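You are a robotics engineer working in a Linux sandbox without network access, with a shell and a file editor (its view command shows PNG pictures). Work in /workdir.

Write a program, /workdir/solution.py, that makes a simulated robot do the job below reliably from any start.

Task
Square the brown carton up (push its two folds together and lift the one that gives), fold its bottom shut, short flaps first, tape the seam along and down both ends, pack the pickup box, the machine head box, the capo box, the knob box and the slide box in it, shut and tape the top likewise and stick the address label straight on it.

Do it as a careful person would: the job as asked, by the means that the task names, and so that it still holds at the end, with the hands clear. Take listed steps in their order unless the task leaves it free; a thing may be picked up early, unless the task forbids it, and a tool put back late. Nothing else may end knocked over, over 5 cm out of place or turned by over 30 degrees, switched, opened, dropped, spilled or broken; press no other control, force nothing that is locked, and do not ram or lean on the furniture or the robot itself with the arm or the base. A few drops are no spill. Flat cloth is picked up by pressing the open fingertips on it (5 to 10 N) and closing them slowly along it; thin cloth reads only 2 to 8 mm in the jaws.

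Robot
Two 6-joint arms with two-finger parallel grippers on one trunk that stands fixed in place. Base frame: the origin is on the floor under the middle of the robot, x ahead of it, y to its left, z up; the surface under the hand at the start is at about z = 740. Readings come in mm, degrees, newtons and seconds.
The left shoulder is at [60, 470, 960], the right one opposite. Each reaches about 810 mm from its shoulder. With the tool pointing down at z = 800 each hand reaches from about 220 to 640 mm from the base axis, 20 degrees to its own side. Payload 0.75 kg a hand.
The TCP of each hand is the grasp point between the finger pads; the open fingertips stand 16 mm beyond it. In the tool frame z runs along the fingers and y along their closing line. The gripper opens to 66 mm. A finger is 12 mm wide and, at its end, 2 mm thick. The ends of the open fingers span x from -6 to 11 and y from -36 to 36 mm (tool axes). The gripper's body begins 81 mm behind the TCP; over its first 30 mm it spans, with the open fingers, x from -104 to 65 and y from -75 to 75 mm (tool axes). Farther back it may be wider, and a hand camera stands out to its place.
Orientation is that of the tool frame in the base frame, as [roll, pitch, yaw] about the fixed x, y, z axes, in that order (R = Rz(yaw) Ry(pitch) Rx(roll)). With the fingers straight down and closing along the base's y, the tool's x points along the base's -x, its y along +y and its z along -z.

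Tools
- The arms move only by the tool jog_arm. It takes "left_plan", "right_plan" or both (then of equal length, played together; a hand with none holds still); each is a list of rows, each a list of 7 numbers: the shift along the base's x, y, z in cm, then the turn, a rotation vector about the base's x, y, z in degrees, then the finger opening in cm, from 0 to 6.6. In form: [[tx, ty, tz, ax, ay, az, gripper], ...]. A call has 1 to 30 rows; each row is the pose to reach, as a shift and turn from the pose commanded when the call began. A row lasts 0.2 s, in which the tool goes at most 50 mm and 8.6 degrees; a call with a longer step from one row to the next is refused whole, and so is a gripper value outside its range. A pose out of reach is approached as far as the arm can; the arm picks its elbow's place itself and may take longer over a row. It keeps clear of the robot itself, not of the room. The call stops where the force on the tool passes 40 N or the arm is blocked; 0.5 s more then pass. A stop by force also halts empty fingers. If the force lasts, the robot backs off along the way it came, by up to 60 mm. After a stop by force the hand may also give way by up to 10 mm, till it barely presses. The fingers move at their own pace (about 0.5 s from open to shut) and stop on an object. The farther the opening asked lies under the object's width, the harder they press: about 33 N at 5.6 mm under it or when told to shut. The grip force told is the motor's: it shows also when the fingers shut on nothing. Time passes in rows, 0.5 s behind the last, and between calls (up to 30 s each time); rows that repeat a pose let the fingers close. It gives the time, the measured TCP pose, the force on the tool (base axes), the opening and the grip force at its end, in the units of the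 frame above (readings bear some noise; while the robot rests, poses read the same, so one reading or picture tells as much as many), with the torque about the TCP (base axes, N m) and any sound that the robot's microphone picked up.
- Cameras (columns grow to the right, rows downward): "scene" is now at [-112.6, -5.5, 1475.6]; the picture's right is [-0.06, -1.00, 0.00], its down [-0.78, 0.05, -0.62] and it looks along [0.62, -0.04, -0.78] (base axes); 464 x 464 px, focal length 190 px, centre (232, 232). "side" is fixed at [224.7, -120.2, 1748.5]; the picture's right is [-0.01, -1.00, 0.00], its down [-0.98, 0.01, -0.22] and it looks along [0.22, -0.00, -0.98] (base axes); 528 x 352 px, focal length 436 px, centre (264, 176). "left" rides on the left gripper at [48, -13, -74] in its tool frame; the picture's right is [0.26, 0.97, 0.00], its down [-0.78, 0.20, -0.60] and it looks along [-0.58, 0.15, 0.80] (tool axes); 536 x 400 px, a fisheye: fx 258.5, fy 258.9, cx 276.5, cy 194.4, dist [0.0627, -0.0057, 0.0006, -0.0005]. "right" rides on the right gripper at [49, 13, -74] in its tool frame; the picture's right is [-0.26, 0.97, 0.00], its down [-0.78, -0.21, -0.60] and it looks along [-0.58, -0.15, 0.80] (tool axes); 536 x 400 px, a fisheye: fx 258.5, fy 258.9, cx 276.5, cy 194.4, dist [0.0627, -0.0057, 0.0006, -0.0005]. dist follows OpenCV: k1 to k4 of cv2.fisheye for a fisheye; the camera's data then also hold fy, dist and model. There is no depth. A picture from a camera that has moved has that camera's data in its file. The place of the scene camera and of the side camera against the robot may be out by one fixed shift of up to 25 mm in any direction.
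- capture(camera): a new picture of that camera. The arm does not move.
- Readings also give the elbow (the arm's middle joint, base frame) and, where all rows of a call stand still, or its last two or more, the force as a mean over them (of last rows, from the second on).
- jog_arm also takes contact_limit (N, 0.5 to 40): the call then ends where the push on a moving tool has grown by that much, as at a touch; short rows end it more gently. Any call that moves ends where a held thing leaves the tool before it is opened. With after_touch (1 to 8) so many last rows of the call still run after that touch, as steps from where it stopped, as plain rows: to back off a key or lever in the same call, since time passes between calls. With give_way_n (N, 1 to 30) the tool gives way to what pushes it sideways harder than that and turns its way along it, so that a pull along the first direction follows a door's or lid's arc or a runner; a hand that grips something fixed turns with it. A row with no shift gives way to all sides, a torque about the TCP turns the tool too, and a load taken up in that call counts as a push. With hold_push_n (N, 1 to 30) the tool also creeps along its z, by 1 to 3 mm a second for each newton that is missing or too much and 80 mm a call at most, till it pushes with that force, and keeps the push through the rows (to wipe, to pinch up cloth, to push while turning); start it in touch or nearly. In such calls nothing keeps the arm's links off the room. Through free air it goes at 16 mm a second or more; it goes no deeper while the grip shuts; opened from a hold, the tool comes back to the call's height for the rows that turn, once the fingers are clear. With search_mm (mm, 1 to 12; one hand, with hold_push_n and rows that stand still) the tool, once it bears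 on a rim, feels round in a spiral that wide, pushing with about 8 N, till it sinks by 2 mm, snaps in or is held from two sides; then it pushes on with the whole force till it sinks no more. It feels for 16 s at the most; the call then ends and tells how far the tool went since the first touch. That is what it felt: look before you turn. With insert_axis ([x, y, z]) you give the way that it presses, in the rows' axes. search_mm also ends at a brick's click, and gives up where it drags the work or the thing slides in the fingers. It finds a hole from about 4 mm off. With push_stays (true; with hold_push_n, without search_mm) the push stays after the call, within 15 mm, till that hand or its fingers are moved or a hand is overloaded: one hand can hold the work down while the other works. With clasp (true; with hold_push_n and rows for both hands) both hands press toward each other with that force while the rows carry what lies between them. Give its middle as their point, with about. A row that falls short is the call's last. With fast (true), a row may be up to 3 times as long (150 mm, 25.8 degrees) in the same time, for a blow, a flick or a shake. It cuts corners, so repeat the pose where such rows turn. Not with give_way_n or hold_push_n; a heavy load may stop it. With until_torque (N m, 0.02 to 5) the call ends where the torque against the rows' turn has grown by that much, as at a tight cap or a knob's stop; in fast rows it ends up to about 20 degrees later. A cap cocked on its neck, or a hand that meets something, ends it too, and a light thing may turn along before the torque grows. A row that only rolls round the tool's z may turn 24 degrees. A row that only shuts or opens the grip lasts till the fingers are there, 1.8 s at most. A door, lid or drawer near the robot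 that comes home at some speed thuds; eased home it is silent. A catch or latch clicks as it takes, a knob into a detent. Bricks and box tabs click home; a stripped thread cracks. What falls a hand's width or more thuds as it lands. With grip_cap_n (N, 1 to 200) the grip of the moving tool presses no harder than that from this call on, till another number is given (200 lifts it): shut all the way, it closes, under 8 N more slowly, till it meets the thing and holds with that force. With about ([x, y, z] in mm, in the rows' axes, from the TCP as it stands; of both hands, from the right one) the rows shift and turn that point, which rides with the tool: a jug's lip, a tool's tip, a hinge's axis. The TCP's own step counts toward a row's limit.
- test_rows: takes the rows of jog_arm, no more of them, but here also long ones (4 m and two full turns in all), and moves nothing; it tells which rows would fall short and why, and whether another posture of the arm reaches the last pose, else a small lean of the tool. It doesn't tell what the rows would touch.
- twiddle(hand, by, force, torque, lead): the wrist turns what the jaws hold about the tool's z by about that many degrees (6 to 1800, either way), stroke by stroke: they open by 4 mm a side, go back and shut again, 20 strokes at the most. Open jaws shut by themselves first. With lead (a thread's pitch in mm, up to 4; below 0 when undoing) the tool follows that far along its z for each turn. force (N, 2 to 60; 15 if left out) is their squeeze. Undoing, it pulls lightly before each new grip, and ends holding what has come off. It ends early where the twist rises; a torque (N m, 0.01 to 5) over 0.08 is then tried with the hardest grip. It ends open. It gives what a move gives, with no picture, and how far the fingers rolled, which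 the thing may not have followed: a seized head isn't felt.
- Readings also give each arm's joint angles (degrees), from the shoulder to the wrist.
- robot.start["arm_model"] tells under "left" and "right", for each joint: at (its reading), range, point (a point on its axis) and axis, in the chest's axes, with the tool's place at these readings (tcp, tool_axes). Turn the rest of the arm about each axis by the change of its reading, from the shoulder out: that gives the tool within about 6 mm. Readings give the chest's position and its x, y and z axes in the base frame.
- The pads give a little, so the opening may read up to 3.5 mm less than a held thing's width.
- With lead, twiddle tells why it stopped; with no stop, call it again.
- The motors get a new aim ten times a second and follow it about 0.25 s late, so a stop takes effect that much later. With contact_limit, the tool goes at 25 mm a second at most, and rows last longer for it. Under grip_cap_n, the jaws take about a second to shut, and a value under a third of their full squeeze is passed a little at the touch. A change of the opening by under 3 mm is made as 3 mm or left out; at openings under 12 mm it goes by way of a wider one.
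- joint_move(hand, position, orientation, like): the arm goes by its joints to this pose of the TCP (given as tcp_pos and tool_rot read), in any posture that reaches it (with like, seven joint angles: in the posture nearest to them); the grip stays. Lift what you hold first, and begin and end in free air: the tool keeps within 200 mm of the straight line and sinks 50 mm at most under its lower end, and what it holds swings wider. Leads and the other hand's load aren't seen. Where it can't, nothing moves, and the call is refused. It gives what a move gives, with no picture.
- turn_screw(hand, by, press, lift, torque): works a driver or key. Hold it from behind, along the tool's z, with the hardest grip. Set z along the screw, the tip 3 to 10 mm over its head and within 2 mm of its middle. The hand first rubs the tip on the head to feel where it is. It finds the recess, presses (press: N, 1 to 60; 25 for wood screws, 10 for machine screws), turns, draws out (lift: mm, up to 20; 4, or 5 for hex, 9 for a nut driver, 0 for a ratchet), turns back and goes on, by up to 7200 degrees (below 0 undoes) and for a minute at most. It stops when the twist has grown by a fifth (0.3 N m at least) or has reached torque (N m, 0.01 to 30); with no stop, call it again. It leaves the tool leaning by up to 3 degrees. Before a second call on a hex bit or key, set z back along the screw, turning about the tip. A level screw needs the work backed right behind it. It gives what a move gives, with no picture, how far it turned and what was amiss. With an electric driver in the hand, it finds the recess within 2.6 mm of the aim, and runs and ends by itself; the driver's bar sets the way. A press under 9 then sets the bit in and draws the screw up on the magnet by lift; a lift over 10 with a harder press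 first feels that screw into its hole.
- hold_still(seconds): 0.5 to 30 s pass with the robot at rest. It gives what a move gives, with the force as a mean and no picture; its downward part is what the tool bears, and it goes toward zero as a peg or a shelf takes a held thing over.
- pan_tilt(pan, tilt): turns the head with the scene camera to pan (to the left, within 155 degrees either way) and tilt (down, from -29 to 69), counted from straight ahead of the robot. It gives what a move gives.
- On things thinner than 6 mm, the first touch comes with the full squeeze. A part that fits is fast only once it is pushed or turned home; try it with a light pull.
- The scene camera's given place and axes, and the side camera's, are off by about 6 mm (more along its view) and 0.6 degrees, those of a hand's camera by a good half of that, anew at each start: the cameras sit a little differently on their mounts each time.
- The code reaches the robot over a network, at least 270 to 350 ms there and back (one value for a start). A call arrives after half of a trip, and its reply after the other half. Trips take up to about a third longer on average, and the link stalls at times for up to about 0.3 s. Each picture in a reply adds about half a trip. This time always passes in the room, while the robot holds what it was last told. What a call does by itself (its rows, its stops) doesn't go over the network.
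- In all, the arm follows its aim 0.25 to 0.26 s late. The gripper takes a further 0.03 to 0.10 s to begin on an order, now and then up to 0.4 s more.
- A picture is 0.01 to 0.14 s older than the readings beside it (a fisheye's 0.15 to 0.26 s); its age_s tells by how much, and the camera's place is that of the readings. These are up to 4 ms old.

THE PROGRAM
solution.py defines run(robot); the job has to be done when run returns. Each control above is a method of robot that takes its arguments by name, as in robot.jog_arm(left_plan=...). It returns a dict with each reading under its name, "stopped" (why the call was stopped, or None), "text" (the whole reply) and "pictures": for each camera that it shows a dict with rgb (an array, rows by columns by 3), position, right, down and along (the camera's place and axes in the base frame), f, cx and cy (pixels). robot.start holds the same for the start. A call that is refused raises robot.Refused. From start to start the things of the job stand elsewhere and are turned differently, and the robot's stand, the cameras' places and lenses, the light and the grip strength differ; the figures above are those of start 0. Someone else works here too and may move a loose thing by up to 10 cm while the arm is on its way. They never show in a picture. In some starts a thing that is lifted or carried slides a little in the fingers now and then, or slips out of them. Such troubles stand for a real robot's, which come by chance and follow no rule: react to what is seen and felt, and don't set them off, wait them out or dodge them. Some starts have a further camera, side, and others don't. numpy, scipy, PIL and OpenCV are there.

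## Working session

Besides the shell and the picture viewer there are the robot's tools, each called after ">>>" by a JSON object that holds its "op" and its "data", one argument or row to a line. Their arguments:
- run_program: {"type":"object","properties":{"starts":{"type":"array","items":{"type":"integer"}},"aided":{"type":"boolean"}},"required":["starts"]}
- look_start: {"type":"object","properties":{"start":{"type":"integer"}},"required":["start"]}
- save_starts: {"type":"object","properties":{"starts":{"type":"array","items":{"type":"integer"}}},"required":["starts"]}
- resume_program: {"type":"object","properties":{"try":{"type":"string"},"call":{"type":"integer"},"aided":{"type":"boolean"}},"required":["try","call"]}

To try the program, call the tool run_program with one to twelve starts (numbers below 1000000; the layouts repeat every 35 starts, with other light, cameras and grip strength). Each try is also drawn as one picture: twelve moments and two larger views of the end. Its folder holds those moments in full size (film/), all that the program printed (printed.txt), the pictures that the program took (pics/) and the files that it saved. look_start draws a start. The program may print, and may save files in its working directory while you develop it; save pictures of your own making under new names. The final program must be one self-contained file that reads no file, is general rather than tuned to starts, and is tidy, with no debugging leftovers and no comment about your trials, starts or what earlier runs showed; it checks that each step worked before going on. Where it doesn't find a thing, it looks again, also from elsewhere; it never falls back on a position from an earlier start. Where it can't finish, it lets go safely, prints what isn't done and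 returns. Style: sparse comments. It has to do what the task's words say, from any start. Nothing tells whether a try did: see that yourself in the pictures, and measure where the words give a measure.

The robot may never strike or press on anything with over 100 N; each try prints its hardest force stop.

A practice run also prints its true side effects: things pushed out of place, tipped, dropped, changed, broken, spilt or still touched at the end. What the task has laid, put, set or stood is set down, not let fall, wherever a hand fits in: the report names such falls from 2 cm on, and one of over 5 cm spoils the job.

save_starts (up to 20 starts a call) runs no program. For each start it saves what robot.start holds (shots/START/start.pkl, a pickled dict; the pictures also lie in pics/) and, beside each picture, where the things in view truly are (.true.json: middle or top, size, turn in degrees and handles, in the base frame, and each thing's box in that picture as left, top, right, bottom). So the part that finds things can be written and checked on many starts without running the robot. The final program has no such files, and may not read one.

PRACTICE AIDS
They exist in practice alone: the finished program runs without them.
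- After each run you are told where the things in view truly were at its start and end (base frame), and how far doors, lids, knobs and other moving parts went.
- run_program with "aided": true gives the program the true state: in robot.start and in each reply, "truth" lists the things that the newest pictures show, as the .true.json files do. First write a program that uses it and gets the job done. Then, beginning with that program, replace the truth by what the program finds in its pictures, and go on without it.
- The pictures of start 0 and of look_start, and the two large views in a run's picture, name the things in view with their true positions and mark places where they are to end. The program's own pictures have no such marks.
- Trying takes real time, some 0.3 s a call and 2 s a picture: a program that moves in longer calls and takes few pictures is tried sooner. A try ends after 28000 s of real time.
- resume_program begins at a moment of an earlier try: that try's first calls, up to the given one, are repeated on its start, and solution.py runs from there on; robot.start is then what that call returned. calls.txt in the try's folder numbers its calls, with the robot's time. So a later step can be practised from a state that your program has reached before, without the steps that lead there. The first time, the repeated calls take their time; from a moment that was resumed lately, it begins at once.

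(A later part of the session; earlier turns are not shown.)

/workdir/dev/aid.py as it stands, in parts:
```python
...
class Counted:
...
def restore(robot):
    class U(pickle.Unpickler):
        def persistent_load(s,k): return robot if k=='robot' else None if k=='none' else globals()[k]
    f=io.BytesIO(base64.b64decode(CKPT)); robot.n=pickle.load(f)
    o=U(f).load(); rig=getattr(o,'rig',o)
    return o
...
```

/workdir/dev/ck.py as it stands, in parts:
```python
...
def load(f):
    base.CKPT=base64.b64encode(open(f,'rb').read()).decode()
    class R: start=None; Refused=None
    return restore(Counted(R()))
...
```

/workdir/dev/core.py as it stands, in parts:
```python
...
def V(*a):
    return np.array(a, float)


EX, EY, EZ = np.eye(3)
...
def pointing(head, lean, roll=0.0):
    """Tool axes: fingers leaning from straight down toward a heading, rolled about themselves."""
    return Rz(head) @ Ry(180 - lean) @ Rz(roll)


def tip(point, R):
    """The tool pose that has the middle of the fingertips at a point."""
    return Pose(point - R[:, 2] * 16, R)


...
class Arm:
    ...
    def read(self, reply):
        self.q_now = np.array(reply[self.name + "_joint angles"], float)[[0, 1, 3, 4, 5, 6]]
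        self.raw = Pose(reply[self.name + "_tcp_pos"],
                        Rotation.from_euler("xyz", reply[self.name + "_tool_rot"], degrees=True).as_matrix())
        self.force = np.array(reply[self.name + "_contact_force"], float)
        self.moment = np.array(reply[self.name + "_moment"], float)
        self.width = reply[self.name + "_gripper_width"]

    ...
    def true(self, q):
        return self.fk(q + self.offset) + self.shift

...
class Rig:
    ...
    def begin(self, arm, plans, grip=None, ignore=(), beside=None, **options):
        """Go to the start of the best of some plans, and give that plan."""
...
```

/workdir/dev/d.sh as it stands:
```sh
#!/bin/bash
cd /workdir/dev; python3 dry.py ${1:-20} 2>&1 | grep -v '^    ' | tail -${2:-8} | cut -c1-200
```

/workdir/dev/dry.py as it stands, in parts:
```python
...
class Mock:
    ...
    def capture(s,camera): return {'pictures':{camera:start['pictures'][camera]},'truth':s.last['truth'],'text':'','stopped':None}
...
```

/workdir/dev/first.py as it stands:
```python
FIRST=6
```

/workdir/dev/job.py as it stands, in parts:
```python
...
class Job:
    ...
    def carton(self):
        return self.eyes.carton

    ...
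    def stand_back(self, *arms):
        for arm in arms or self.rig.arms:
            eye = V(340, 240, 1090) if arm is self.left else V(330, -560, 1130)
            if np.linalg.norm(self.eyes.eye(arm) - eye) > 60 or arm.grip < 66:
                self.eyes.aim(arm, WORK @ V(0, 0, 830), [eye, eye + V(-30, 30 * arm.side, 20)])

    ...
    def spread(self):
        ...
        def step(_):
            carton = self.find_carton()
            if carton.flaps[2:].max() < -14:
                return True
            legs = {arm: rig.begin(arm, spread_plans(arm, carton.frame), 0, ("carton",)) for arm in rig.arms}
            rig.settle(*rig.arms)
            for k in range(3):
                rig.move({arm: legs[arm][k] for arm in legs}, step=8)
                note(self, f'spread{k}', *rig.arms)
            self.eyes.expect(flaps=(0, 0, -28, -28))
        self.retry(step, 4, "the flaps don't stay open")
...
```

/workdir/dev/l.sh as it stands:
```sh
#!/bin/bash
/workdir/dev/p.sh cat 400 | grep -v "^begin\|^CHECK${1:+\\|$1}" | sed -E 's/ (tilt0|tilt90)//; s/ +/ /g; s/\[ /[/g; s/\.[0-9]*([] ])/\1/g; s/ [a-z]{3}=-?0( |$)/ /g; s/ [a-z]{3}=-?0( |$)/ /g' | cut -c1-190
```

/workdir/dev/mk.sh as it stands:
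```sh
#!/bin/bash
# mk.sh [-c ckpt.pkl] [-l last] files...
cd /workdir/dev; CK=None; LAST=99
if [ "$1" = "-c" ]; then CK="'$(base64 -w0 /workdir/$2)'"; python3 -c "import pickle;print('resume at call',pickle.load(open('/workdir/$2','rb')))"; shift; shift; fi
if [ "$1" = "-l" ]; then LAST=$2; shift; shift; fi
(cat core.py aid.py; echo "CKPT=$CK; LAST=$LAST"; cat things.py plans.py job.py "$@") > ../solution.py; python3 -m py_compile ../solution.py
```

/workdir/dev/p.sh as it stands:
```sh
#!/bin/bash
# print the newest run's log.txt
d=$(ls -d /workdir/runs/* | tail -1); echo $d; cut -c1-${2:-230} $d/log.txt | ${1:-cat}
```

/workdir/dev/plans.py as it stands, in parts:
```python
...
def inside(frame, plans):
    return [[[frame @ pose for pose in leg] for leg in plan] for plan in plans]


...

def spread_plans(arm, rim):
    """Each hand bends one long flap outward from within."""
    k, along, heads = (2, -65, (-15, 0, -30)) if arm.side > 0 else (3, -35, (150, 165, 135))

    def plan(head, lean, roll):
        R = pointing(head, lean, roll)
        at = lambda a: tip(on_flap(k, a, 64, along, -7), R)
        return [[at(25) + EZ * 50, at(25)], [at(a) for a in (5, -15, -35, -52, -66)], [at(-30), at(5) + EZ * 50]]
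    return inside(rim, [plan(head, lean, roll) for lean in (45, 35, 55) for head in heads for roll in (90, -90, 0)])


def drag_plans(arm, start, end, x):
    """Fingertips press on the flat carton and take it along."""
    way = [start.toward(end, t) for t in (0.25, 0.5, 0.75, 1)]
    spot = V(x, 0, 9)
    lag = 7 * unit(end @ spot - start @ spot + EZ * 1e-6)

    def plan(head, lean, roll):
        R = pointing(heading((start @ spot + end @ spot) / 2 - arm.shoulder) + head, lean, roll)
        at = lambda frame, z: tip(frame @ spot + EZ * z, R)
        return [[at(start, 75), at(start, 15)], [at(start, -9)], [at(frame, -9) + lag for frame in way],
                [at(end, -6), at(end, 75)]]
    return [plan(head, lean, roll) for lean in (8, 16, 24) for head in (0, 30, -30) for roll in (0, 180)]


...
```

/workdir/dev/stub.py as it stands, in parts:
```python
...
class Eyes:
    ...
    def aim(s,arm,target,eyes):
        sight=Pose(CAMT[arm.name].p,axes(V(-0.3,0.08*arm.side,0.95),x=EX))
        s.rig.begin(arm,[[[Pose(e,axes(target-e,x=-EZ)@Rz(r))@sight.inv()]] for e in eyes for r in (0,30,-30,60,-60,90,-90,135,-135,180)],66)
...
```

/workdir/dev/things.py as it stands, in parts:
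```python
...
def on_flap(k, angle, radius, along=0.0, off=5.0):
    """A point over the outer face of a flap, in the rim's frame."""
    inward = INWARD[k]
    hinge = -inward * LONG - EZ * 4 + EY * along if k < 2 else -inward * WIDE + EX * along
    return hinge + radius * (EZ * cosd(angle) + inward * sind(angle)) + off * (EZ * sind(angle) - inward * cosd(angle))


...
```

>>> {"op": "resume_program", "data": {
  "try": "066_start20",
  "call": 323,
  "aided": true
}}

```text
start 20: the program crashed; ended at 741 s after 18 calls; force stops 1, the hardest at 40 N; side effects: pc carton front top is still touched; picture: runs/067_start20/film.png
truly, at the start (base frame, mm): brown carton middle [449.0, -114.0, 742.0], turned -72.0 degrees; pickup box middle [465.0, 287.0, 759.0], turned 102.0 degrees; brown carton inside top [407.0, -128.0, 823.0], turned -72.0 degrees; machine head box middle [428.0, 164.0, 756.0], turned 68.0 degrees; capo box middle [327.0, 122.0, 753.0], turned 124.0 degrees; knob box middle [588.0, 58.0, 754.0], turned -26.0 degrees; slide box middle [621.0, -58.0, 756.0], turned -55.0 degrees; address label middle [580.0, 274.0, 815.0], turned -99.0 degrees; brown carton left bottom flap middle [353.0, -104.0, 748.0], turned to 0.0 degrees (shut 90.0, open 0.0); brown carton front bottom flap middle [362.0, -143.0, 742.0], turned to 0.0 degrees (shut 90.0, open 0.0); brown carton left wall middle [436.0, -76.0, 748.0], turned to 2.0 degrees (shut 90.0, open 0.0); brown carton back bottom flap middle [413.0, -295.0, 751.0], turned to 0.0 degrees (shut 90.0, open 0.0); brown carton back wall middle [499.0, -266.0, 751.0], turned to 178.0 degrees (shut 90.0, open 0.0); brown carton left top flap middle [519.0, -49.0, 748.0], turned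 to 0.0 degrees (shut 90.0, open 0.0); brown carton front top flap middle [536.0, -86.0, 742.0], turned to 0.0 degrees (shut 90.0, open 0.0); brown carton back top flap middle [586.0, -237.0, 751.0], turned to 0.0 degrees (shut 90.0, open 0.0)
truly, at the end (base frame, mm): brown carton middle [444.0, -121.0, 792.0], turned -52.0 degrees; pickup box middle [465.0, 287.0, 759.0], turned 102.0 degrees; brown carton inside top [376.0, -174.0, 757.0], turned -52.0 degrees; machine head box middle [375.0, 254.0, 756.0], turned 88.0 degrees; capo box middle [327.0, 122.0, 753.0], turned 124.0 degrees; knob box middle [315.0, 319.0, 754.0], turned 31.0 degrees; slide box middle [436.0, 196.0, 756.0], turned 30.0 degrees; address label middle [580.0, 274.0, 815.0], turned -99.0 degrees; brown carton front top flap middle [452.0, -115.0, 883.0], turned to 0.2 degrees (shut 90.0, open 0.0); brown carton right wall middle [457.0, -269.0, 801.0], turned to 87.6 degrees (shut 90.0, open 0.0); brown carton right top flap middle [464.0, -263.0, 888.0], turned to 1.0 degrees (shut 90.0, open 0.0); brown carton right bottom flap middle [426.0, -242.0, 755.0], turned to 89.8 degrees (shut 90.0, open 0.0); brown carton front bottom flap middle [408.0, -149.0, 746.0], turned to 90.1 degrees (shut 90.0, open 0.0); brown carton back bottom flap middle [347.0, -204.0, 755.0], turned to 90.1 degrees (shut 90.0, open 0.0); brown carton back wall middle [320.0, -226.0, 810.0], turned to 92.4 degrees (shut 90.0, open 0.0); brown carton back top flap middle [328.0, -219.0, 901.0], turned to 0.4 degrees (shut 90.0, open 0.0)
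truly, parts that move: brown carton left bottom flap turns from 90 (shut) to 0 (open) degrees: 0 at the start, 0 to 90 on the way, 89.8 at the end; brown carton front bottom flap turns from 90 (shut) to 0 (open) degrees: 0 at the start, 0 to 90.2 on the way, 90.1 at the end; brown carton left wall turns from 90 (shut) to 0 (open) degrees: 2 at the start, 2 to 87.6 on the way, 87.6 at the end; brown carton back bottom flap turns from 90 (shut) to 0 (open) degrees: 0 at the start, 0 to 90.3 on the way, 90.1 at the end; brown carton back wall turns from 90 (shut) to 0 (open) degrees: 178 at the start, 92.4 to 178 on the way, 92.4 at the end; brown carton left top flap turns from 90 (shut) to 0 (open) degrees: 0 at the start, 0 to 0.1 on the way, 0.1 at the end; brown carton front top flap turns from 90 (shut) to 0 (open) degrees: 0 at the start, -2 to 0.8 on the way, 0.2 at the end; brown carton back top flap turns from 90 (shut) to 0 (open) degrees: 0 at the start, 0 to 1.6 on the way, 0.4 at the end
Traceback (most recent call last):
  File "solution.py", line 1595, in run
    rig.move({arm:at(z)},step=8); note(job,f'z{z}',arm)
    ~~~~~~~~^^^^^^^^^^^^^^^^^^^^
  File "solution.py", line 378, in move
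    raise Mishap(stop)
<run_path>.Mishap: stopped in row 4 (right hand): the force on the tool passed its limit at 40 N (the readings are from after the stop); the commanded pose is now the measured one
```

```bash
cd /workdir/dev; ./l.sh; ls ../runs/067*/pics | head -40 | tr '\n' ' '
```

```text
/workdir/runs/067_start20
 look [377 -177 842] -52 True 87 [0 1 0 0]
try 56 0 52 [40 -0 125]
z0 t720 r e[-1 -1 -1] F[1 0 1] w52 | C[439, -124, 792] yaw-52 bbf=90 fbf=90 rbf=89 rtf=1 
z-25 t722 r e[-1 -0 -0] F[-0 1 1] w52 | C[439, -124, 792] yaw-52 bbf=90 fbf=90 rbf=89 rtf=1 
z-50 t723 r e[-1 -1 -1] F[-0 0 2 ] w52 | C[439, -124, 792] yaw-52 bbf=90 fbf=90 rbf=89 rtf=1 
z-78 t725 r e[-1 -2 -1] F[-0 -0 2] w52 | C[439, -124, 792] yaw-52 bbf=90 fbf=90 lbf=89 rbf=89 rtf=1 
 look [377 -177 842] -52 True 87 [0 1 0 0]
try 56 5 52 [40 4 125]
z0 t736 r e[1 -0 -0] F[0 1 1] w52 | C[439, -124, 792] yaw-52 bbf=90 fbf=90 rbf=89 rtf=1 
z-25 t738 r e[1 8 13] F[0 2 15] w52 | C[440, -124, 792] yaw-52 tilt89 bbf=90 fbf=90 rbf=89 rtf=1 
z-50 t739 r e[1 20 33] F[0 2 27] w52 | C[442, -122, 792] yaw-52 tilt86 bbf=90 fbf=90 rbf=89 rtf=1 
STOP stopped in row 4 (right hand): the force on the tool passed its limit at 40 N (the readings are from after the stop); the commanded pose is now the measured one []
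372_side.json 372_side.png 373_scene.json 373_scene.png 374_side.json 374_side.png 380_side.json 380_side.png 381_left.json 381_left.png 383_scene.json 383_scene.png 384_side.json 384_side.png 
```

```bash
cd /workdir/dev; python3 - <<'E'
import re
s=open('plans.py').read()
a=s.index('def spread_plans'); b=s.index('def drag_plans')
s=s[:a]+'''def spread_plans(arm, rim, angle):
    """Each hand bends one long flap outward from within."""
    k, heads, leans = (3, (0, -12, 12), (33, 38, 28)) if arm.side > 0 else (2, (90, 105, 120), (22, 30, 15))

    def plan(head, lean, roll):
        at = lambda a: tip(on_flap(k, a, 66, -20, -4), pointing(head, lean, roll))
        return [[at(angle + 13) + EZ * 60, at(angle + 13)], [at(a) for a in (-2, -16, -30, -45)], [at(-25), at(-8) + EZ * 45]]
    return inside(rim, [plan(head, lean, roll) for roll in (0, 180, 90, -90) for lean in leans for head in heads
                        if roll != 180 or k == 2])


'''+s[b:]
open('plans.py','w').write(s)
s=open('job.py').read()
s=s.replace("""            if carton.flaps[2:].max() < -14:
                return True
            legs = {arm: rig.begin(arm, spread_plans(arm, carton.frame), 0, ("carton",)) for arm in rig.arms}""","""            if carton.flaps[2:].max() < -8:
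                return True
            legs = {arm: rig.begin(arm, spread_plans(arm, carton.frame, max(angle, -4)), 0, ("carton",))
                    for arm, angle in zip(rig.arms, carton.flaps[:1:-1])}""").replace("(0, 0, -28, -28)","(0, 0, -18, -18)")
open('job.py','w').write(s)
E
echo "FIRST=8" > first.py; ./mk.sh -c runs/066_start20/ck_8.pkl -l 9 stub.py first.py; ./d.sh; grep begin /tmp/dry/log.txt | head -5
```

```text
resume at call 323
dry ok, clock 1082
begin left 2.2 [3] 27 [60.1 46.7 40.4 -5.  55.7 11.4]
begin right 1.5 [0] 36 [ 48.5 -10.9 120.2  -2.3  47.2  12. ]
begin left 1.3 [0] 20 [ 30.6  -0.9  99.7  41.   65.1 -66.7]
begin right 2.0 [0] 20 [ -25.    -9.3  100.3   35.1  101.3 -107.2]
begin left 3.2 [0] 1 [ 23.6  25.2  93.3   1.3  61.9 127.1]
```

>>> {"op": "resume_program", "data": {
  "try": "066_start20",
  "call": 323,
  "aided": true
}}

```text
start 20: the program ran to its end; ended at 1182 s after 245 calls; force stops 0; side effects: none; picture: runs/068_start20/film.png
truly, at the start (base frame, mm): brown carton middle [449.0, -114.0, 742.0], turned -72.0 degrees; pickup box middle [465.0, 287.0, 759.0], turned 102.0 degrees; brown carton inside top [407.0, -128.0, 823.0], turned -72.0 degrees; machine head box middle [428.0, 164.0, 756.0], turned 68.0 degrees; capo box middle [327.0, 122.0, 753.0], turned 124.0 degrees; knob box middle [588.0, 58.0, 754.0], turned -26.0 degrees; slide box middle [621.0, -58.0, 756.0], turned -55.0 degrees; address label middle [580.0, 274.0, 815.0], turned -99.0 degrees; brown carton left bottom flap middle [353.0, -104.0, 748.0], turned to 0.0 degrees (shut 90.0, open 0.0); brown carton front bottom flap middle [362.0, -143.0, 742.0], turned to 0.0 degrees (shut 90.0, open 0.0); brown carton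 left wall middle [436.0, -76.0, 748.0], turned to 2.0 degrees (shut 90.0, open 0.0); brown carton back bottom flap middle [413.0, -295.0, 751.0], turned to 0.0 degrees (shut 90.0, open 0.0); brown carton back wall middle [499.0, -266.0, 751.0], turned to 178.0 degrees (shut 90.0, open 0.0); brown carton left top flap middle [519.0, -49.0, 748.0], turned to 0.0 degrees (shut 90.0, open 0.0); brown carton front top flap middle [536.0, -86.0, 742.0], turned to 0.0 degrees (shut 90.0, open 0.0); brown carton back top flap middle [586.0, -237.0, 751.0], turned to 0.0 degrees (shut 90.0, open 0.0)
truly, at the end (base frame, mm): brown carton middle [434.0, -130.0, 792.0], turned -54.0 degrees; pickup box middle [402.0, -225.0, 766.0], turned 124.0 degrees; brown carton inside top [368.0, -178.0, 748.0], turned -54.0 degrees; machine head box middle [337.0, -135.0, 763.0], turned -54.0 degrees; capo box middle [339.0, -137.0, 792.0], turned -55.0 degrees; knob box middle [339.0, -139.0, 819.0], turned 127.0 degrees; slide box middle [403.0, -226.0, 801.0], turned 126.0 degrees; address label middle [580.0, 274.0, 815.0], turned -99.0 degrees; brown carton right top flap middle [442.0, -278.0, 880.0], turned to 1.0 degrees (shut 90.0, open 0.0); brown carton back top flap middle [298.0, -238.0, 882.0], turned to -14.7 degrees (shut 90.0, open 0.0); brown carton front top flap middle [444.0, -122.0, 882.0], turned to -18.4 degrees (shut 90.0, open 0.0); brown carton left top flap middle [297.0, -83.0, 880.0], turned to 0.1 degrees (shut 90.0, open 0.0); brown carton right wall middle [442.0, -279.0, 792.0], turned to 87.6 degrees (shut 90.0, open 0.0); brown carton back wall middle [306.0, -232.0, 792.0], turned to 92.4 degrees (shut 90.0, open 0.0); brown carton right bottom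 flap middle [417.0, -247.0, 745.0], turned to 89.8 degrees (shut 90.0, open 0.0); brown carton back bottom flap middle [339.0, -208.0, 742.0], turned to 90.1 degrees (shut 90.0, open 0.0)
truly, parts that move: brown carton left bottom flap turns from 90 (shut) to 0 (open) degrees: 0 at the start, 0 to 89.8 on the way, 89.8 at the end; brown carton front bottom flap turns from 90 (shut) to 0 (open) degrees: 0 at the start, 0 to 90.1 on the way, 90.1 at the end; brown carton left wall turns from 90 (shut) to 0 (open) degrees: 2 at the start, 2 to 87.6 on the way, 87.6 at the end; brown carton back bottom flap turns from 90 (shut) to 0 (open) degrees: 0 at the start, 0 to 90.1 on the way, 90.1 at the end; brown carton back wall turns from 90 (shut) to 0 (open) degrees: 178 at the start, 92.4 to 178 on the way, 92.4 at the end; brown carton left top flap turns from 90 (shut) to 0 (open) degrees: 0 at the start, 0 to 0.1 on the way, 0.1 at the end; brown carton front top flap turns from 90 (shut) to 0 (open) degrees: 0 at the start, -41.3 to 0.3 on the way, -18.4 at the end; brown carton back top flap turns from 90 (shut) to 0 (open) degrees: 0 at the start, -35.1 to 0.4 on the way, -14.7 at the end
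```

```bash
cd /workdir/dev; ./l.sh 'look' | sed -E 's/ (bbf|fbf|lbf|rbf|lw)=[0-9]+//g'
```

```text
/workdir/runs/068_start20
===== 8 spread the flaps t 710 call 323
spread0 t725 l e[1 -0 0] F[0 0 2] w0 r e[-0 0 1] F[0 1 3] w0 | C[439, -125, 792] yaw-52 btf=-2 rtf=1 
spread1 t728 l e[1 -20 3] F[-2 -6 4 ] w0 r e[-0 4 6] F[-1 9 2] w0 | C[430, -134, 792] yaw-53 btf=-35 ftf=-41 rtf=1 
spread2 t731 l e[-0 -1 -0] F[-0 -0 -2] w0 r e[-0 -0 1] F[0 -0 -2] w0 | C[434, -130, 792] yaw-54 btf=-14 ftf=-18 rtf=1 
===== 9 pack the boxes t 737 call 337
relocate pickup box left [465 287 759] [300 15 759] 90.0
gripped pickup box t755 l e[1 -0 2] F[-3 -1 11] w52 | C[434, -130, 792] yaw-54 btf=-14 ftf=-18 rtf=1 
over t767 l e[1 0 2] F[-5 1 -0] w52 | C[434, -130, 792] yaw-54 btf=-14 ftf=-18 
down t769 l e[1 -0 6] F[-6 1 6] w52 | C[434, -130, 792] yaw-54 btf=-14 ftf=-18 
gripped pickup box t804 r e[3 -1 -3 ] F[0 -2 5] w51 | C[434, -130, 792] yaw-54 btf=-14 ftf=-18 
over t820 r e[0 0 -0] F[-0 3 -3] w51 | C[434, -130, 792] yaw-54 btf=-14 ftf=-18 rtf=1 
down t821 r e[1 -0 0 ] F[0 0 0] w51 | C[434, -130, 792] yaw-54 btf=-14 rtf=1 
relocate machine head box left [375 254 756] [300 15 756] 90.0
gripped machine head box t845 l e[-0 0 -1 ] F[2 -0 12] w52 | C[434, -130, 792] yaw-54 btf=-14 rtf=1 
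over t856 l e[0 -0 1] F[-0 -0 -4] w52 | C[434, -130, 792] yaw-54 btf=-14 ftf=-18 
down t857 l e[0 -1 2] F[2 0 5] w52 | C[434, -130, 792] yaw-54 btf=-14 ftf=-18 
gripped machine head box t892 r e[0 0 0] F[0 -1 4] w52 | C[434, -130, 792] yaw-54 btf=-14 ftf=-18 
over t908 r e[0 -0 0] F[-1 4 -4] w52 | C[434, -130, 792] yaw-54 btf=-14 ftf=-18 
down t910 r e[-1 -0 1] F[2 -1 6] w52 | C[434, -130, 792] yaw-54 ftf=-18 
relocate capo box left [327 122 753] [300 0 753] 90.0
gripped capo box t938 l e[5 3 1] F[-2 0 2] w41 | C[434, -130, 792] yaw-54 btf=-14 ftf=-18 rtf=1 
over t944 l e[0 -1 0] F[-0 -0 -3] w41 | C[434, -130, 792] yaw-54 btf=-14 ftf=-18 
down t946 l e[2 -1 3] F[-2 0 1 ] w41 | C[434, -130, 792] yaw-54 btf=-14 ftf=-18 
gripped capo box t972 r e[1 -2 -4] F[-1 2 7] w41 | C[434, -130, 792] yaw-54 btf=-14 ftf=-18 
over t987 r e[-1 0 0] F[-0 1 1] w41 | C[434, -130, 792] yaw-54 btf=-14 ftf=-18 
down t989 r e[-0 0 -0] F[0 1 1] w41 | C[434, -130, 792] yaw-54 btf=-14 ftf=-18 
relocate knob box left [315 319 754] [300 15 754] 0.0
gripped knob box t1011 l e[-0 -1 -0] F[1 -0 4 ] w39 | C[434, -130, 792] yaw-54 btf=-14 rtf=1 
over t1019 l e[0 -0 -0] F[-5 1 0] w39 | C[434, -130, 792] yaw-54 btf=-14 ftf=-18 
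down t1021 l e[1 -1 2] F[-2 -0 5] w39 | C[434, -130, 792] yaw-54 btf=-14 ftf=-18 
gripped knob box t1060 r e[1 -1 -3 ] F[-0 -0 5] w39 | C[434, -130, 792] yaw-54 btf=-14 ftf=-18 
over t1080 r e[-0 -0 0] F[0 4 -2 ] w39 | C[434, -130, 792] yaw-54 btf=-14 ftf=-18 
down t1082 r e[-1 -0 -1] F[0 0 1] w39 | C[434, -130, 792] yaw-54 btf=-14 ftf=-18 
relocate slide box left [436 196 756] [285 0 756] 90.0
gripped slide box t1109 l e[-1 -1 -0] F[-3 -0 2] w31 | C[434, -130, 792] yaw-54 btf=-14 ftf=-18 rtf=1 
over t1121 l e[-1 0 0 ] F[6 -2 -3] w31 | C[434, -130, 792] yaw-54 btf=-14 ftf=-18 
down t1123 l e[-1 -0 2] F[-0 0 10 ] w31 | C[434, -130, 792] yaw-54 btf=-14 ftf=-18 
gripped slide box t1163 r e[0 -0 -2] F[-0 1 8] w31 | C[434, -130, 792] yaw-54 btf=-14 ftf=-18 
over t1176 r e[-0 0 0] F[-0 -4 1] w31 | C[434, -130, 792] yaw-54 btf=-14 ftf=-18 rtf=1 
down t1178 r e[0 -0 -0] F[-0 1 1] w31 | C[434, -130, 792] yaw-54 btf=-14 ftf=-18 rtf=1 
```

```bash
cd /workdir/dev; echo "FIRST=10" > first.py; ./mk.sh -c runs/068_start20/ck_10.pkl stub.py first.py; ./d.sh
```

```text
resume at call 568
arms close 10 right [ 404.4 -150.7  833.8]
dry ok, clock 1482
```

>>> {"op": "resume_program", "data": {
  "try": "068_start20",
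  "call": 568,
  "aided": true
}}

```text
start 20: the program ran to its end; ended at 1500 s after 125 calls; force stops 0; side effects: none; picture: runs/069_start20/film.png
truly, at the start (base frame, mm): brown carton middle [449.0, -114.0, 742.0], turned -72.0 degrees; pickup box middle [465.0, 287.0, 759.0], turned 102.0 degrees; brown carton inside top [407.0, -128.0, 823.0], turned -72.0 degrees; machine head box middle [428.0, 164.0, 756.0], turned 68.0 degrees; capo box middle [327.0, 122.0, 753.0], turned 124.0 degrees; knob box middle [588.0, 58.0, 754.0], turned -26.0 degrees; slide box middle [621.0, -58.0, 756.0], turned -55.0 degrees; address label middle [580.0, 274.0, 815.0], turned -99.0 degrees; brown carton left bottom flap middle [353.0, -104.0, 748.0], turned to 0.0 degrees (shut 90.0, open 0.0); brown carton front bottom flap middle [362.0, -143.0, 742.0], turned to 0.0 degrees (shut 90.0, open 0.0); brown carton left wall middle [436.0, -76.0, 748.0], turned to 2.0 degrees (shut 90.0, open 0.0); brown carton back bottom flap middle [413.0, -295.0, 751.0], turned to 0.0 degrees (shut 90.0, open 0.0); brown carton back wall middle [499.0, -266.0, 751.0], turned to 178.0 degrees (shut 90.0, open 0.0); brown carton left top flap middle [519.0, -49.0, 748.0], turned to 0.0 degrees (shut 90.0, open 0.0); brown carton front top flap middle [536.0, -86.0, 742.0], turned to 0.0 degrees (shut 90.0, open 0.0); brown carton back top flap middle [586.0, -237.0, 751.0], turned to 0.0 degrees (shut 90.0, open 0.0)
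truly, at the end (base frame, mm): brown carton middle [448.0, -111.0, 792.0], turned -53.0 degrees; machine head box middle [351.0, -117.0, 763.0], turned -53.0 degrees; capo box middle [353.0, -119.0, 792.0], turned -54.0 degrees; slide box middle [418.0, -208.0, 801.0], turned 126.0 degrees; address label middle [353.0, -190.0, 846.0], turned -142.0 degrees; brown carton left top flap middle [337.0, -97.0, 839.0], turned to 89.9 degrees (shut 90.0, open 0.0); brown carton left wall middle [311.0, -65.0, 792.0], turned to 87.6 degrees (shut 90.0, open 0.0); brown carton right top flap middle [432.0, -228.0, 839.0], turned to 90.0 degrees (shut 90.0, open 0.0); brown carton front top flap middle [415.0, -135.0, 843.0], turned to 90.1 degrees (shut 90.0, open 0.0); brown carton back top flap middle [354.0, -190.0, 843.0], turned to 90.2 degrees (shut 90.0, open 0.0); brown carton right wall middle [457.0, -260.0, 792.0], turned to 87.6 degrees (shut 90.0, open 0.0); brown carton back wall middle [321.0, -214.0, 792.0], turned to 92.4 degrees (shut 90.0, open 0.0); label feeder middle [606.0, 270.0, 777.0], turned -99.0 degrees; red tape gun middle [588.0, -497.0, 769.0], turned 7.0 degrees; brown carton right bottom flap middle [432.0, -228.0, 745.0], turned to 89.7 degrees (shut 90.0, open 0.0); brown carton front bottom flap middle [415.0, -135.0, 742.0], turned to 90.0 degrees (shut 90.0, open 0.0)
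truly, parts that move: brown carton left bottom flap turns from 90 (shut) to 0 (open) degrees: 0 at the start, 0 to 89.8 on the way, 89.7 at the end; brown carton front bottom flap turns from 90 (shut) to 0 (open) degrees: 0 at the start, 0 to 90.1 on the way, 90 at the end; brown carton left wall turns from 90 (shut) to 0 (open) degrees: 2 at the start, 2 to 87.6 on the way, 87.6 at the end; brown carton back bottom flap turns from 90 (shut) to 0 (open) degrees: 0 at the start, 0 to 90.1 on the way, 90 at the end; brown carton back wall turns from 90 (shut) to 0 (open) degrees: 178 at the start, 92.4 to 178 on the way, 92.4 at the end; brown carton left top flap turns from 90 (shut) to 0 (open) degrees: 0 at the start, 0 to 90 on the way, 89.9 at the end; brown carton front top flap turns from 90 (shut) to 0 (open) degrees: 0 at the start, -41.3 to 90.3 on the way, 90.1 at the end; brown carton back top flap turns from 90 (shut) to 0 (open) degrees: 0 at the start, -35.1 to 90.3 on the way, 90.2 at the end
```

```bash
cd /workdir/dev; ./l.sh 'xxx' | sed -E 's/ (bbf|fbf|lbf|rbf|lw)=[0-9]+//g'
```

```text
/workdir/runs/069_start20
===== 10 fold the top shut t 1182 call 568
 look [370 -180 842] -54 True 87 [0 1 -14 -18]
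short flaps t1206 l e[3 -1 11] F[-17 2 14] w66 r e[5 0 2] F[3 0 10] w66 | C[435, -132, 792] yaw-53 ftf=-18 ltf=77 rtf=86 
wedge t1209 l e[3 -1 3 ] F[-5 0 3] w66 r e[9 1 2] F[4 0 5] w63 | C[436, -132, 792] yaw-53 ftf=-18 ltf=87 rtf=100 
 look [371 -182 842] -53 True 87 [89 102 -14 -18]
near flap t1227 l e[4 -7 23] F[-11 0 14] w66 r e[7 0 -0] F[2 1 2] w64 | C[435, -130, 792] yaw-53 btf=90 ftf=-18 ltf=90 rtf=103 
NO TRUTH ['brown carton', 'pickup box', 'machine head box', 'capo box', 'knob box', 'slide box', 'address label', 'brown carton left top flap', 'brown carton front top flap', 'brown carton l
 look [371 -182 842] -53 True 87 [90 90 90 -18]
far flap t1244 l e[6 -7 23 ] F[-6 0 13] w66 r e[-0 3 8] F[2 -4 16] w0 | C[435, -131, 792] yaw-53 btf=90 ftf=90 ltf=90 rtf=90 
NO TRUTH ['brown carton', 'pickup box', 'machine head box', 'capo box', 'knob box', 'slide box', 'address label', 'brown carton back top flap', 'brown carton right top flap', 'brown carton l
 look [371 -182 842] -53 True 87 [88 89 53 45]
===== 11 tape the top t 1259 call 598
gun gripped t1280 r e[0 -0 0] F[-2 -2 3] w22 | C[435, -131, 792] yaw-53 ftf=45 ltf=88 rtf=89 
hold [-52 -17 2] (np.float64(1.7736123362953493), np.float64(0.473488208852056))
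NO TRUTH ['brown carton', 'pickup box', 'machine head box', 'capo box', 'knob box', 'slide box', 'address label', 'red tape gun', 'brown carton right top flap', 'brown carton right wall', 'b
 look [371 -182 842] -53 True 87 [88 89 53 45]
span t1305 l e[7 -5 35] F[0 0 16] w66 | C[435, -131, 792] yaw-53 btf=89 ftf=90 ltf=89 rtf=89 
NO TRUTH ['brown carton', 'pickup box', 'machine head box', 'capo box', 'knob box', 'slide box', 'address label', 'brown carton left top flap', 'brown carton back top flap', 'brown carton fr
 look [371 -182 842] -53 True 87 [89 89 89 90 ]
tape t1316 r e[10 -2 2] F[7 0 -7] w23 roller[117 -1 -36] 2rip snap | C[435, -131, 792] yaw-53 btf=89 ftf=90 ltf=90 rtf=90 
tape t1318 r e[9 -2 2] F[7 0 -7] w23 roller[117 -1 -7] 3rip snap | C[435, -131, 792] yaw-53 btf=89 ftf=90 ltf=90 rtf=90 
tape t1320 r e[1 -2 0] F[-1 -3 -6] w23 roller[120 -4 2] 3rip snap | C[435, -131, 792] yaw-53 btf=89 ftf=90 ltf=90 rtf=90 
tape t1321 r e[0 -1 1 ] F[-2 -3 -5] w22 roller[124 -1 14] 3rip snap | C[435, -131, 792] yaw-53 btf=89 ftf=90 ltf=90 rtf=90 
tape t1322 r e[-1 -1 2] F[0 -0 -7] w22 roller[120 -1 24] 3rip snap | C[435, -131, 792] yaw-53 btf=89 ftf=90 ltf=90 rtf=90 
tape t1324 r e[0 -1 0] F[3 4 -3] w22 roller[112 -1 20] 3rip snap | C[435, -131, 792] yaw-53 btf=89 ftf=90 ltf=90 rtf=90 
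tape t1325 r e[-1 1 8] F[2 1 7] w22 roller[100 8 13] 4rip snap | C[435, -131, 792] yaw-53 btf=90 ftf=90 ltf=90 rtf=90 
tape t1330 r e[0 0 9] F[2 4 2 ] w22 roller[31 5 13] 6rip snap | C[435, -131, 792] yaw-53 btf=90 ftf=90 ltf=90 rtf=90 
NO TRUTH ['brown carton', 'machine head box', 'capo box', 'knob box', 'slide box', 'address label', 'red tape gun', 'brown carton left top flap', 'brown carton front top flap', 'brown carton
 look [371 -182 842] -53 True 87 [90 90 90 90]
steady t1342 l e[6 -0 28] F[-3 -0 16 ] w0 | C[435, -131, 792] yaw-53 btf=90 ftf=90 ltf=90 rtf=90 
tape t1350 r e[0 0 12] F[1 -3 3] w22 roller[-40 7 15] 10rip snap | C[435, -131, 792] yaw-53 btf=90 ftf=90 ltf=90 rtf=90 
tape t1357 r e[1 1 10] F[3 -3 0] w22 roller[-97 5 14] 12rip snap | C[435, -131, 792] yaw-53 btf=90 ftf=90 ltf=90 rtf=90 
tape t1360 r e[1 0 9] F[5 -3 1] w22 roller[-119 3 13] 13rip snap | C[435, -130, 792] yaw-53 btf=90 ftf=90 ltf=90 rtf=90 
tape t1362 r e[-0 -1 1] F[6 -3 -5] w22 roller[-140 -1 3] 13rip snap | C[435, -130, 792] yaw-53 btf=90 ftf=90 ltf=90 rtf=90 
tape t1363 r e[-1 -1 1] F[-0 0 -2] w22 roller[-141 -0 -4] 13rip snap | C[435, -130, 792] yaw-53 btf=90 ftf=90 ltf=90 rtf=90 
tape t1365 r e[-5 -3 4] F[-10 4 -5] w22 roller[-129 0 -13] 14rip snap | C[435, -130, 792] yaw-53 btf=90 ftf=90 ltf=89 rtf=89 
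tape t1367 r e[-6 -4 1] F[-3 0 -2] w22 roller[-125 -0 -34] 15rip snap | C[435, -131, 792] yaw-53 btf=90 ftf=90 ltf=89 rtf=89 
tape t1369 r e[-7 -5 1] F[-5 -0 -1] w22 roller[-124 -1 -59] 16rip snap | C[435, -131, 792] yaw-53 btf=90 ftf=90 ltf=89 rtf=89 
off t1370 r e[-2 -3 -0] F[6 -3 -3] w22 roller[-155 -4 -58] 16rip snap | C[435, -131, 792] yaw-53 btf=90 ftf=90 ltf=89 rtf=89 
off t1374 r e[-1 -2 0] F[-6 3 -4 ] w22 roller[-183 -3 -0] 16rip snap | C[435, -131, 792] yaw-53 btf=90 ftf=90 ltf=89 rtf=89 
off t1378 r e[-0 -2 -0] F[-3 3 -2] w22 roller[-191 -3 84] 16rip snap | C[435, -131, 792] yaw-53 btf=90 ftf=90 ltf=89 rtf=89 
===== 12 stick the label on t 1403 call 662
NO TRUTH ['brown carton', 'machine head box', 'capo box', 'knob box', 'slide box', 'address label', 'brown carton right top flap', 'brown carton left top flap', 'brown carton left wall', 'br
 look [371 -182 842] -53 True 87 [89 89 90 90]
laid t1445 l e[1 -0 6] F[1 0 3] w0 | C[434, -130, 792] yaw-54 btf=90 ftf=90 ltf=89 rtf=89 
label t1500 l e[-0 1 7] F[0 0 -0] w66 | C[448, -111, 792] yaw-53 btf=90 ftf=90 ltf=89 rtf=90 
```

```bash
cd /workdir; ls runs/069_start20/film runs/069_start20/pics | tr '\n' ' '; cat dev/mont.py; cat dev/t3.py | head -30
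```

```text
runs/069_start20/film: 00_711s.png 01_792s.png 02_880s.png 03_927s.png 04_1032s.png 05_1147s.png 06_1218s.png 07_1260s.png 08_1306s.png 09_1338s.png 10_1414s.png 11_1500s.png  runs/069_start20/pics: 630_scene.json 630_scene.png 631_side.json 631_side.png 642_scene.json 642_scene.png 643_side.json 643_side.png 648_scene.json 648_scene.png 649_side.json 649_side.png 657_scene.json 657_scene.png 658_side.json 658_side.png 663_right.json 663_right.png 673_right.json 673_right.png 674_scene.json 674_scene.png 675_side.json 675_side.png 681_scene.json 681_scene.png 682_side.json 682_side.png 697_scene.json 697_scene.png 698_side.json 698_side.png 726_scene.json 726_scene.png 727_side.json 727_side.png import sys
from PIL import Image, ImageDraw
# mont.py out scale cols files...
out,sc,cols=sys.argv[1],float(sys.argv[2]),int(sys.argv[3]); ims=[]
for f in sys.argv[4:]:
    crop=None; rot=0
    if '@' in f:
        f,c=f.split('@'); c=[int(x) for x in c.split(',')]
        if len(c) in (1,5): rot=c[-1]
        if len(c)>=4: crop=c[:4]
    im=Image.open(f).convert('RGB')
    if crop: im=im.crop(crop)
    if rot: im=im.rotate(rot,expand=True)
    im=im.resize((int(im.width*sc),int(im.height*sc)),Image.LANCZOS); ImageDraw.Draw(im).text((2,2),f.split('/')[-1],fill='red'); ims.append(im)
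w=max(i.width for i in ims); h=max(i.height for i in ims)
W=Image.new('RGB',(w*min(cols,len(ims)),h*((len(ims)+cols-1)//cols)))
for j,im in enumerate(ims): W.paste(im,((j%cols)*w,(j//cols)*h))
W.save(out)
def arc(cx,a0,a1,r,t0,t1,n):
    return [(cx+r*sind(a),2+r*cosd(a),t) for a,t in zip(np.linspace(a0,a1,n),np.linspace(t0,t1,n))]
TAPE_WAY=[[(165,45,15),(165,-54,15)],
 [(138,-54,15),(102,-54,15)]+[(102,z,15) for z in (-44,-34,-24,-14,-4)]+[(116,4,15),(122,14,15),(120,22,15),(111,20,15),(106,5,15),(90,5,12),(32,5,12)],
 [(-40,5,-12),(-100,5,-38),(-122,5,-50),(-136,4,-52),(-136,-4,-52),(-120,-12,-52),(-116,-30,-52),(-116,-55,-52)],
 [(-150,-55,-52),(-180,0,-30),(-190,80,0)]]
def photos(job):
    rig=job.rig; F=job.carton.frame
    for arm,s in ((rig.left,-1),(rig.right,1)):
        job.eyes.aim(arm,F@V(122*s,0,-25),[F@V(s*d,0,h) for d,h in ((270,90),(300,130),(260,160))]); rig.robot.capture(camera=arm.name)
def run(robot):
    robot=Counted(robot); job=restore(robot); job.fetch_gun(); job.run_tape(0); job.return_gun(); job.stand_back(); checkpoint('6',job,robot); photos(job)
```

View /workdir/runs/069_start20/film.png

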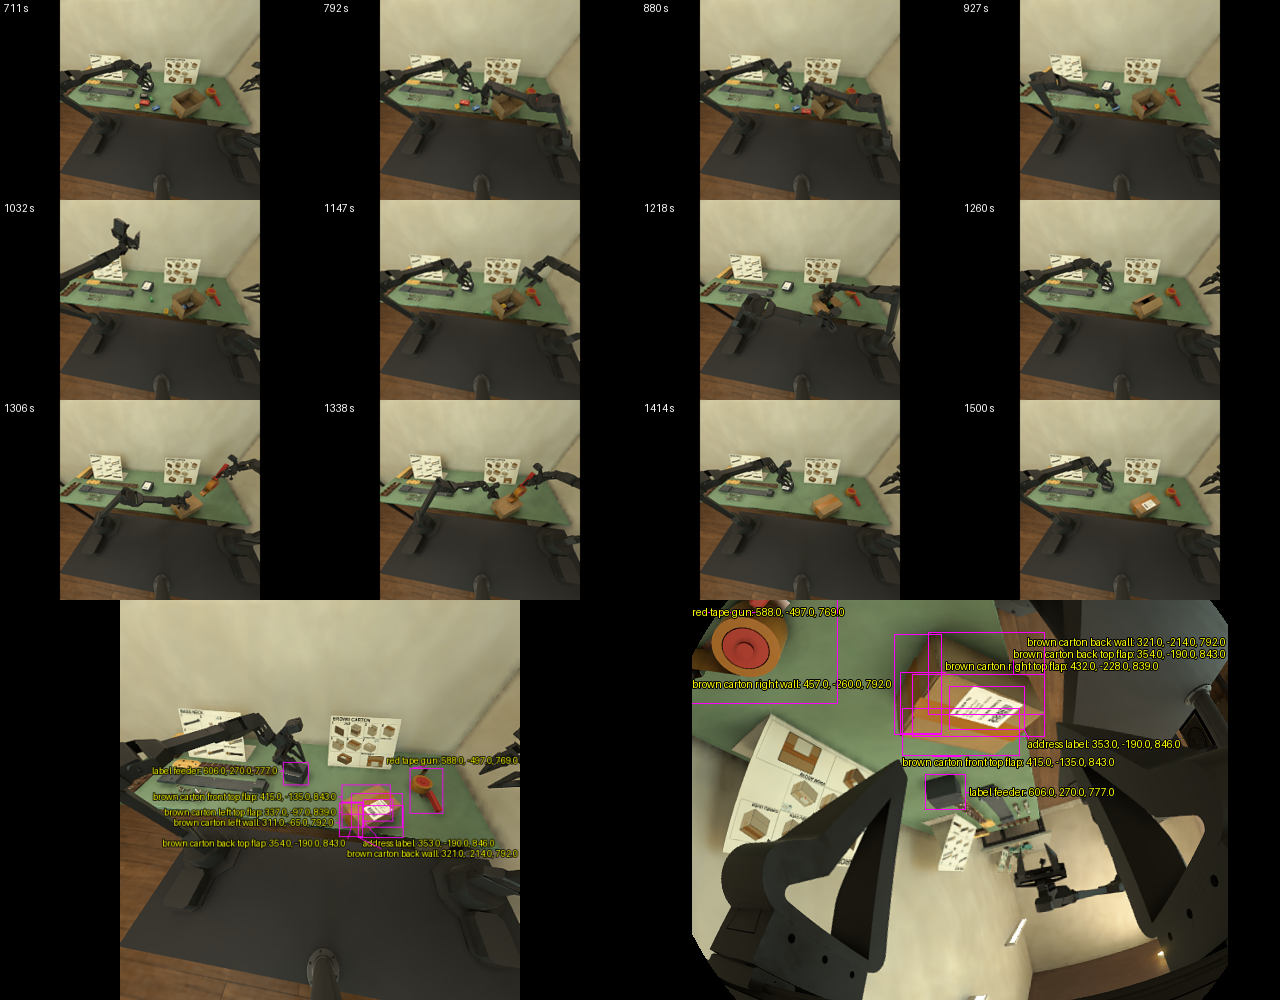

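```bash
cd /workdir/dev; cat > t5.py <<'E'
def run(robot):
    robot=Counted(robot); job=restore(robot); rig=job.rig; F=job.carton.frame+V(14,19,0)
    for arm,s in ((rig.left,-1),(rig.right,1)):
        job.eyes.aim(arm,F@V(122*s,0,-45),[F@V(s*d,0,h) for d,h in ((270,70),(300,130),(260,160))]); rig.robot.capture(camera=arm.name)
    job.stand_back(); job.eyes.aim(rig.right,F@V(0,0,0),[F@V(0,-60,220)]); rig.robot.capture(camera='right')
E
./mk.sh -c runs/069_start20/ck_13.pkl stub.py t5.py; ./d.sh
```

```text
resume at call 693
dry ok, clock 1519
```

>>> {"op": "resume_program", "data": {
  "try": "069_start20",
  "call": 693,
  "aided": true
}}

```text
start 20: the program ran to its end; ended at 1522 s after 9 calls; force stops 0; side effects: none; picture: runs/070_start20/film.png
truly, at the start (base frame, mm): brown carton middle [449.0, -114.0, 742.0], turned -72.0 degrees; pickup box middle [465.0, 287.0, 759.0], turned 102.0 degrees; brown carton inside top [407.0, -128.0, 823.0], turned -72.0 degrees; machine head box middle [428.0, 164.0, 756.0], turned 68.0 degrees; capo box middle [327.0, 122.0, 753.0], turned 124.0 degrees; knob box middle [588.0, 58.0, 754.0], turned -26.0 degrees; slide box middle [621.0, -58.0, 756.0], turned -55.0 degrees; address label middle [580.0, 274.0, 815.0], turned -99.0 degrees; brown carton left bottom flap middle [353.0, -104.0, 748.0], turned to 0.0 degrees (shut 90.0, open 0.0); brown carton front bottom flap middle [362.0, -143.0, 742.0], turned to 0.0 degrees (shut 90.0, open 0.0); brown carton left wall middle [436.0, -76.0, 748.0], turned to 2.0 degrees (shut 90.0, open 0.0); brown carton back bottom flap middle [413.0, -295.0, 751.0], turned to 0.0 degrees (shut 90.0, open 0.0); brown carton back wall middle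 [499.0, -266.0, 751.0], turned to 178.0 degrees (shut 90.0, open 0.0); brown carton left top flap middle [519.0, -49.0, 748.0], turned to 0.0 degrees (shut 90.0, open 0.0); brown carton front top flap middle [536.0, -86.0, 742.0], turned to 0.0 degrees (shut 90.0, open 0.0); brown carton back top flap middle [586.0, -237.0, 751.0], turned to 0.0 degrees (shut 90.0, open 0.0)
truly, at the end (base frame, mm): brown carton middle [448.0, -111.0, 792.0], turned -53.0 degrees; pickup box middle [416.0, -207.0, 766.0], turned 125.0 degrees; machine head box middle [351.0, -117.0, 763.0], turned -53.0 degrees; capo box middle [353.0, -119.0, 792.0], turned -54.0 degrees; knob box middle [354.0, -121.0, 819.0], turned 127.0 degrees; slide box middle [418.0, -208.0, 801.0], turned 126.0 degrees; address label middle [353.0, -190.0, 846.0], turned -142.0 degrees; brown carton back top flap middle [354.0, -190.0, 843.0], turned to 90.2 degrees (shut 90.0, open 0.0); brown carton front top flap middle [415.0, -135.0, 843.0], turned to 90.1 degrees (shut 90.0, open 0.0); brown carton right top flap middle [432.0, -228.0, 839.0], turned to 90.0 degrees (shut 90.0, open 0.0); brown carton left top flap middle [337.0, -97.0, 839.0], turned to 89.9 degrees (shut 90.0, open 0.0); brown carton back wall middle [321.0, -214.0, 792.0], turned to 92.4 degrees (shut 90.0, open 0.0); brown carton right wall middle [457.0, -260.0, 792.0], turned to 87.6 degrees (shut 90.0, open 0.0); brown carton left wall middle [311.0, -65.0, 792.0], turned to 87.6 degrees (shut 90.0, open 0.0); brown carton back bottom flap middle [354.0, -190.0, 742.0], turned to 90.0 degrees (shut 90.0, open 0.0); brown carton front bottom flap middle [415.0, -135.0, 742.0], turned to 90.0 degrees (shut 90.0, open 0.0)
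truly, parts that move: brown carton left bottom flap turns from 90 (shut) to 0 (open) degrees: 0 at the start, 0 to 89.8 on the way, 89.7 at the end; brown carton front bottom flap turns from 90 (shut) to 0 (open) degrees: 0 at the start, 0 to 90.1 on the way, 90 at the end; brown carton left wall turns from 90 (shut) to 0 (open) degrees: 2 at the start, 2 to 87.6 on the way, 87.6 at the end; brown carton back bottom flap turns from 90 (shut) to 0 (open) degrees: 0 at the start, 0 to 90.1 on the way, 90 at the end; brown carton back wall turns from 90 (shut) to 0 (open) degrees: 178 at the start, 92.4 to 178 on the way, 92.4 at the end; brown carton left top flap turns from 90 (shut) to 0 (open) degrees: 0 at the start, 0 to 90 on the way, 89.9 at the end; brown carton front top flap turns from 90 (shut) to 0 (open) degrees: 0 at the start, -18.4 to 90.3 on the way, 90.1 at the end; brown carton back top flap turns from 90 (shut) to 0 (open) degrees: 0 at the start, -14.7 to 90.3 on the way, 90.2 at the end
```

```bash
cd /workdir; python3 dev/mont.py v/a.png 1.3 3 $(ls runs/070*/pics/*.png | sed 's/$/@100,0,440,240/')
```

```text
(no output)
```

View /workdir/v/a.png

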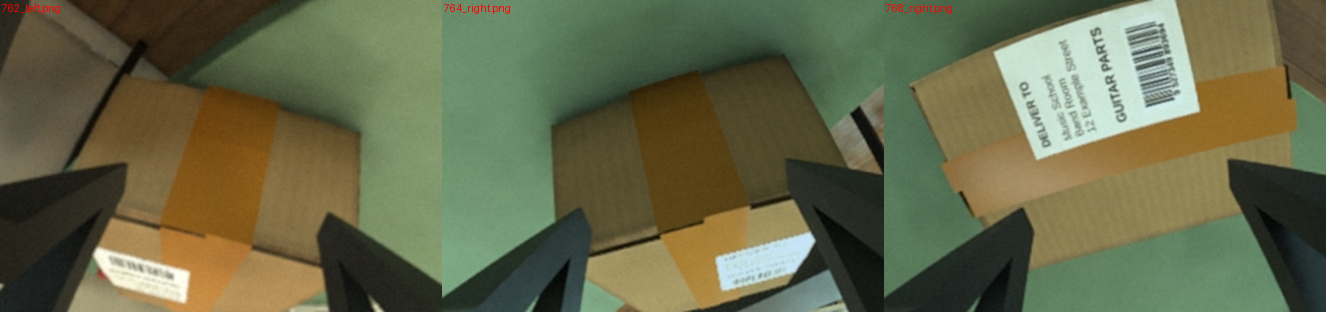

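```bash
cd /workdir; ls shots/3 shots/3/pics; python3 - <<'E'
import json,glob
from collections import defaultdict
S=defaultdict(set); side=[]
for n in range(35):
    side.append(int(bool(glob.glob(f'shots/{n}/pics/*side.png'))))
    for f in glob.glob(f'shots/{n}/pics/*.true.json'):
        d=json.load(open(f)); d=d if isinstance(d,list) else d.get('things',d)
        for t in d:
            if 'size' in t: S[t['name']].add(tuple(t['size']))
print(side)
for k,v in S.items(): print(k,sorted(v)[:4],len(v))
E
python3 dev/mont.py v/a.png 1.5 3 $(for n in 1 4 8 12 17 24 26 29 33; do echo shots/$n/pics/000_scene.png@60,110,400,290; done)
```

```text
shots/3:
pics
start.pkl

shots/3/pics:
000_left.json
000_left.png
000_left.true.json
000_right.json
000_right.png
000_right.true.json
000_scene.json
000_scene.png
000_scene.true.json
000_side.json
000_side.png
000_side.true.json
[1, 1, 1, 1, 1, 1, 1, 1, 1, 1, 1, 1, 1, 1, 1, 1, 1, 1, 1, 1, 1, 1, 1, 1, 1, 1, 1, 1, 1, 1, 1, 1, 1, 1, 1]
brown carton [(240.0, 101.0, 4.0)] 1
pickup box [(88.0, 52.0, 38.0)] 1
brown carton inside [(228.0, 148.0)] 1
machine head box [(96.0, 52.0, 32.0)] 1
capo box [(78.0, 42.0, 26.0)] 1
knob box [(56.0, 40.0, 28.0)] 1
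slide box [(72.0, 32.0, 32.0)] 1
address label [(76.0, 114.0, 0.0)] 1
label feeder [(120.0, 118.0, 75.0)] 1
red tape gun [(307.0, 125.0, 58.0)] 1
machine head [(28.0, 69.0, 51.0)] 1
bass neck [(707.0, 78.0, 25.0)] 1
carton leaflet [(420.0, 193.0, 265.0)] 1
```

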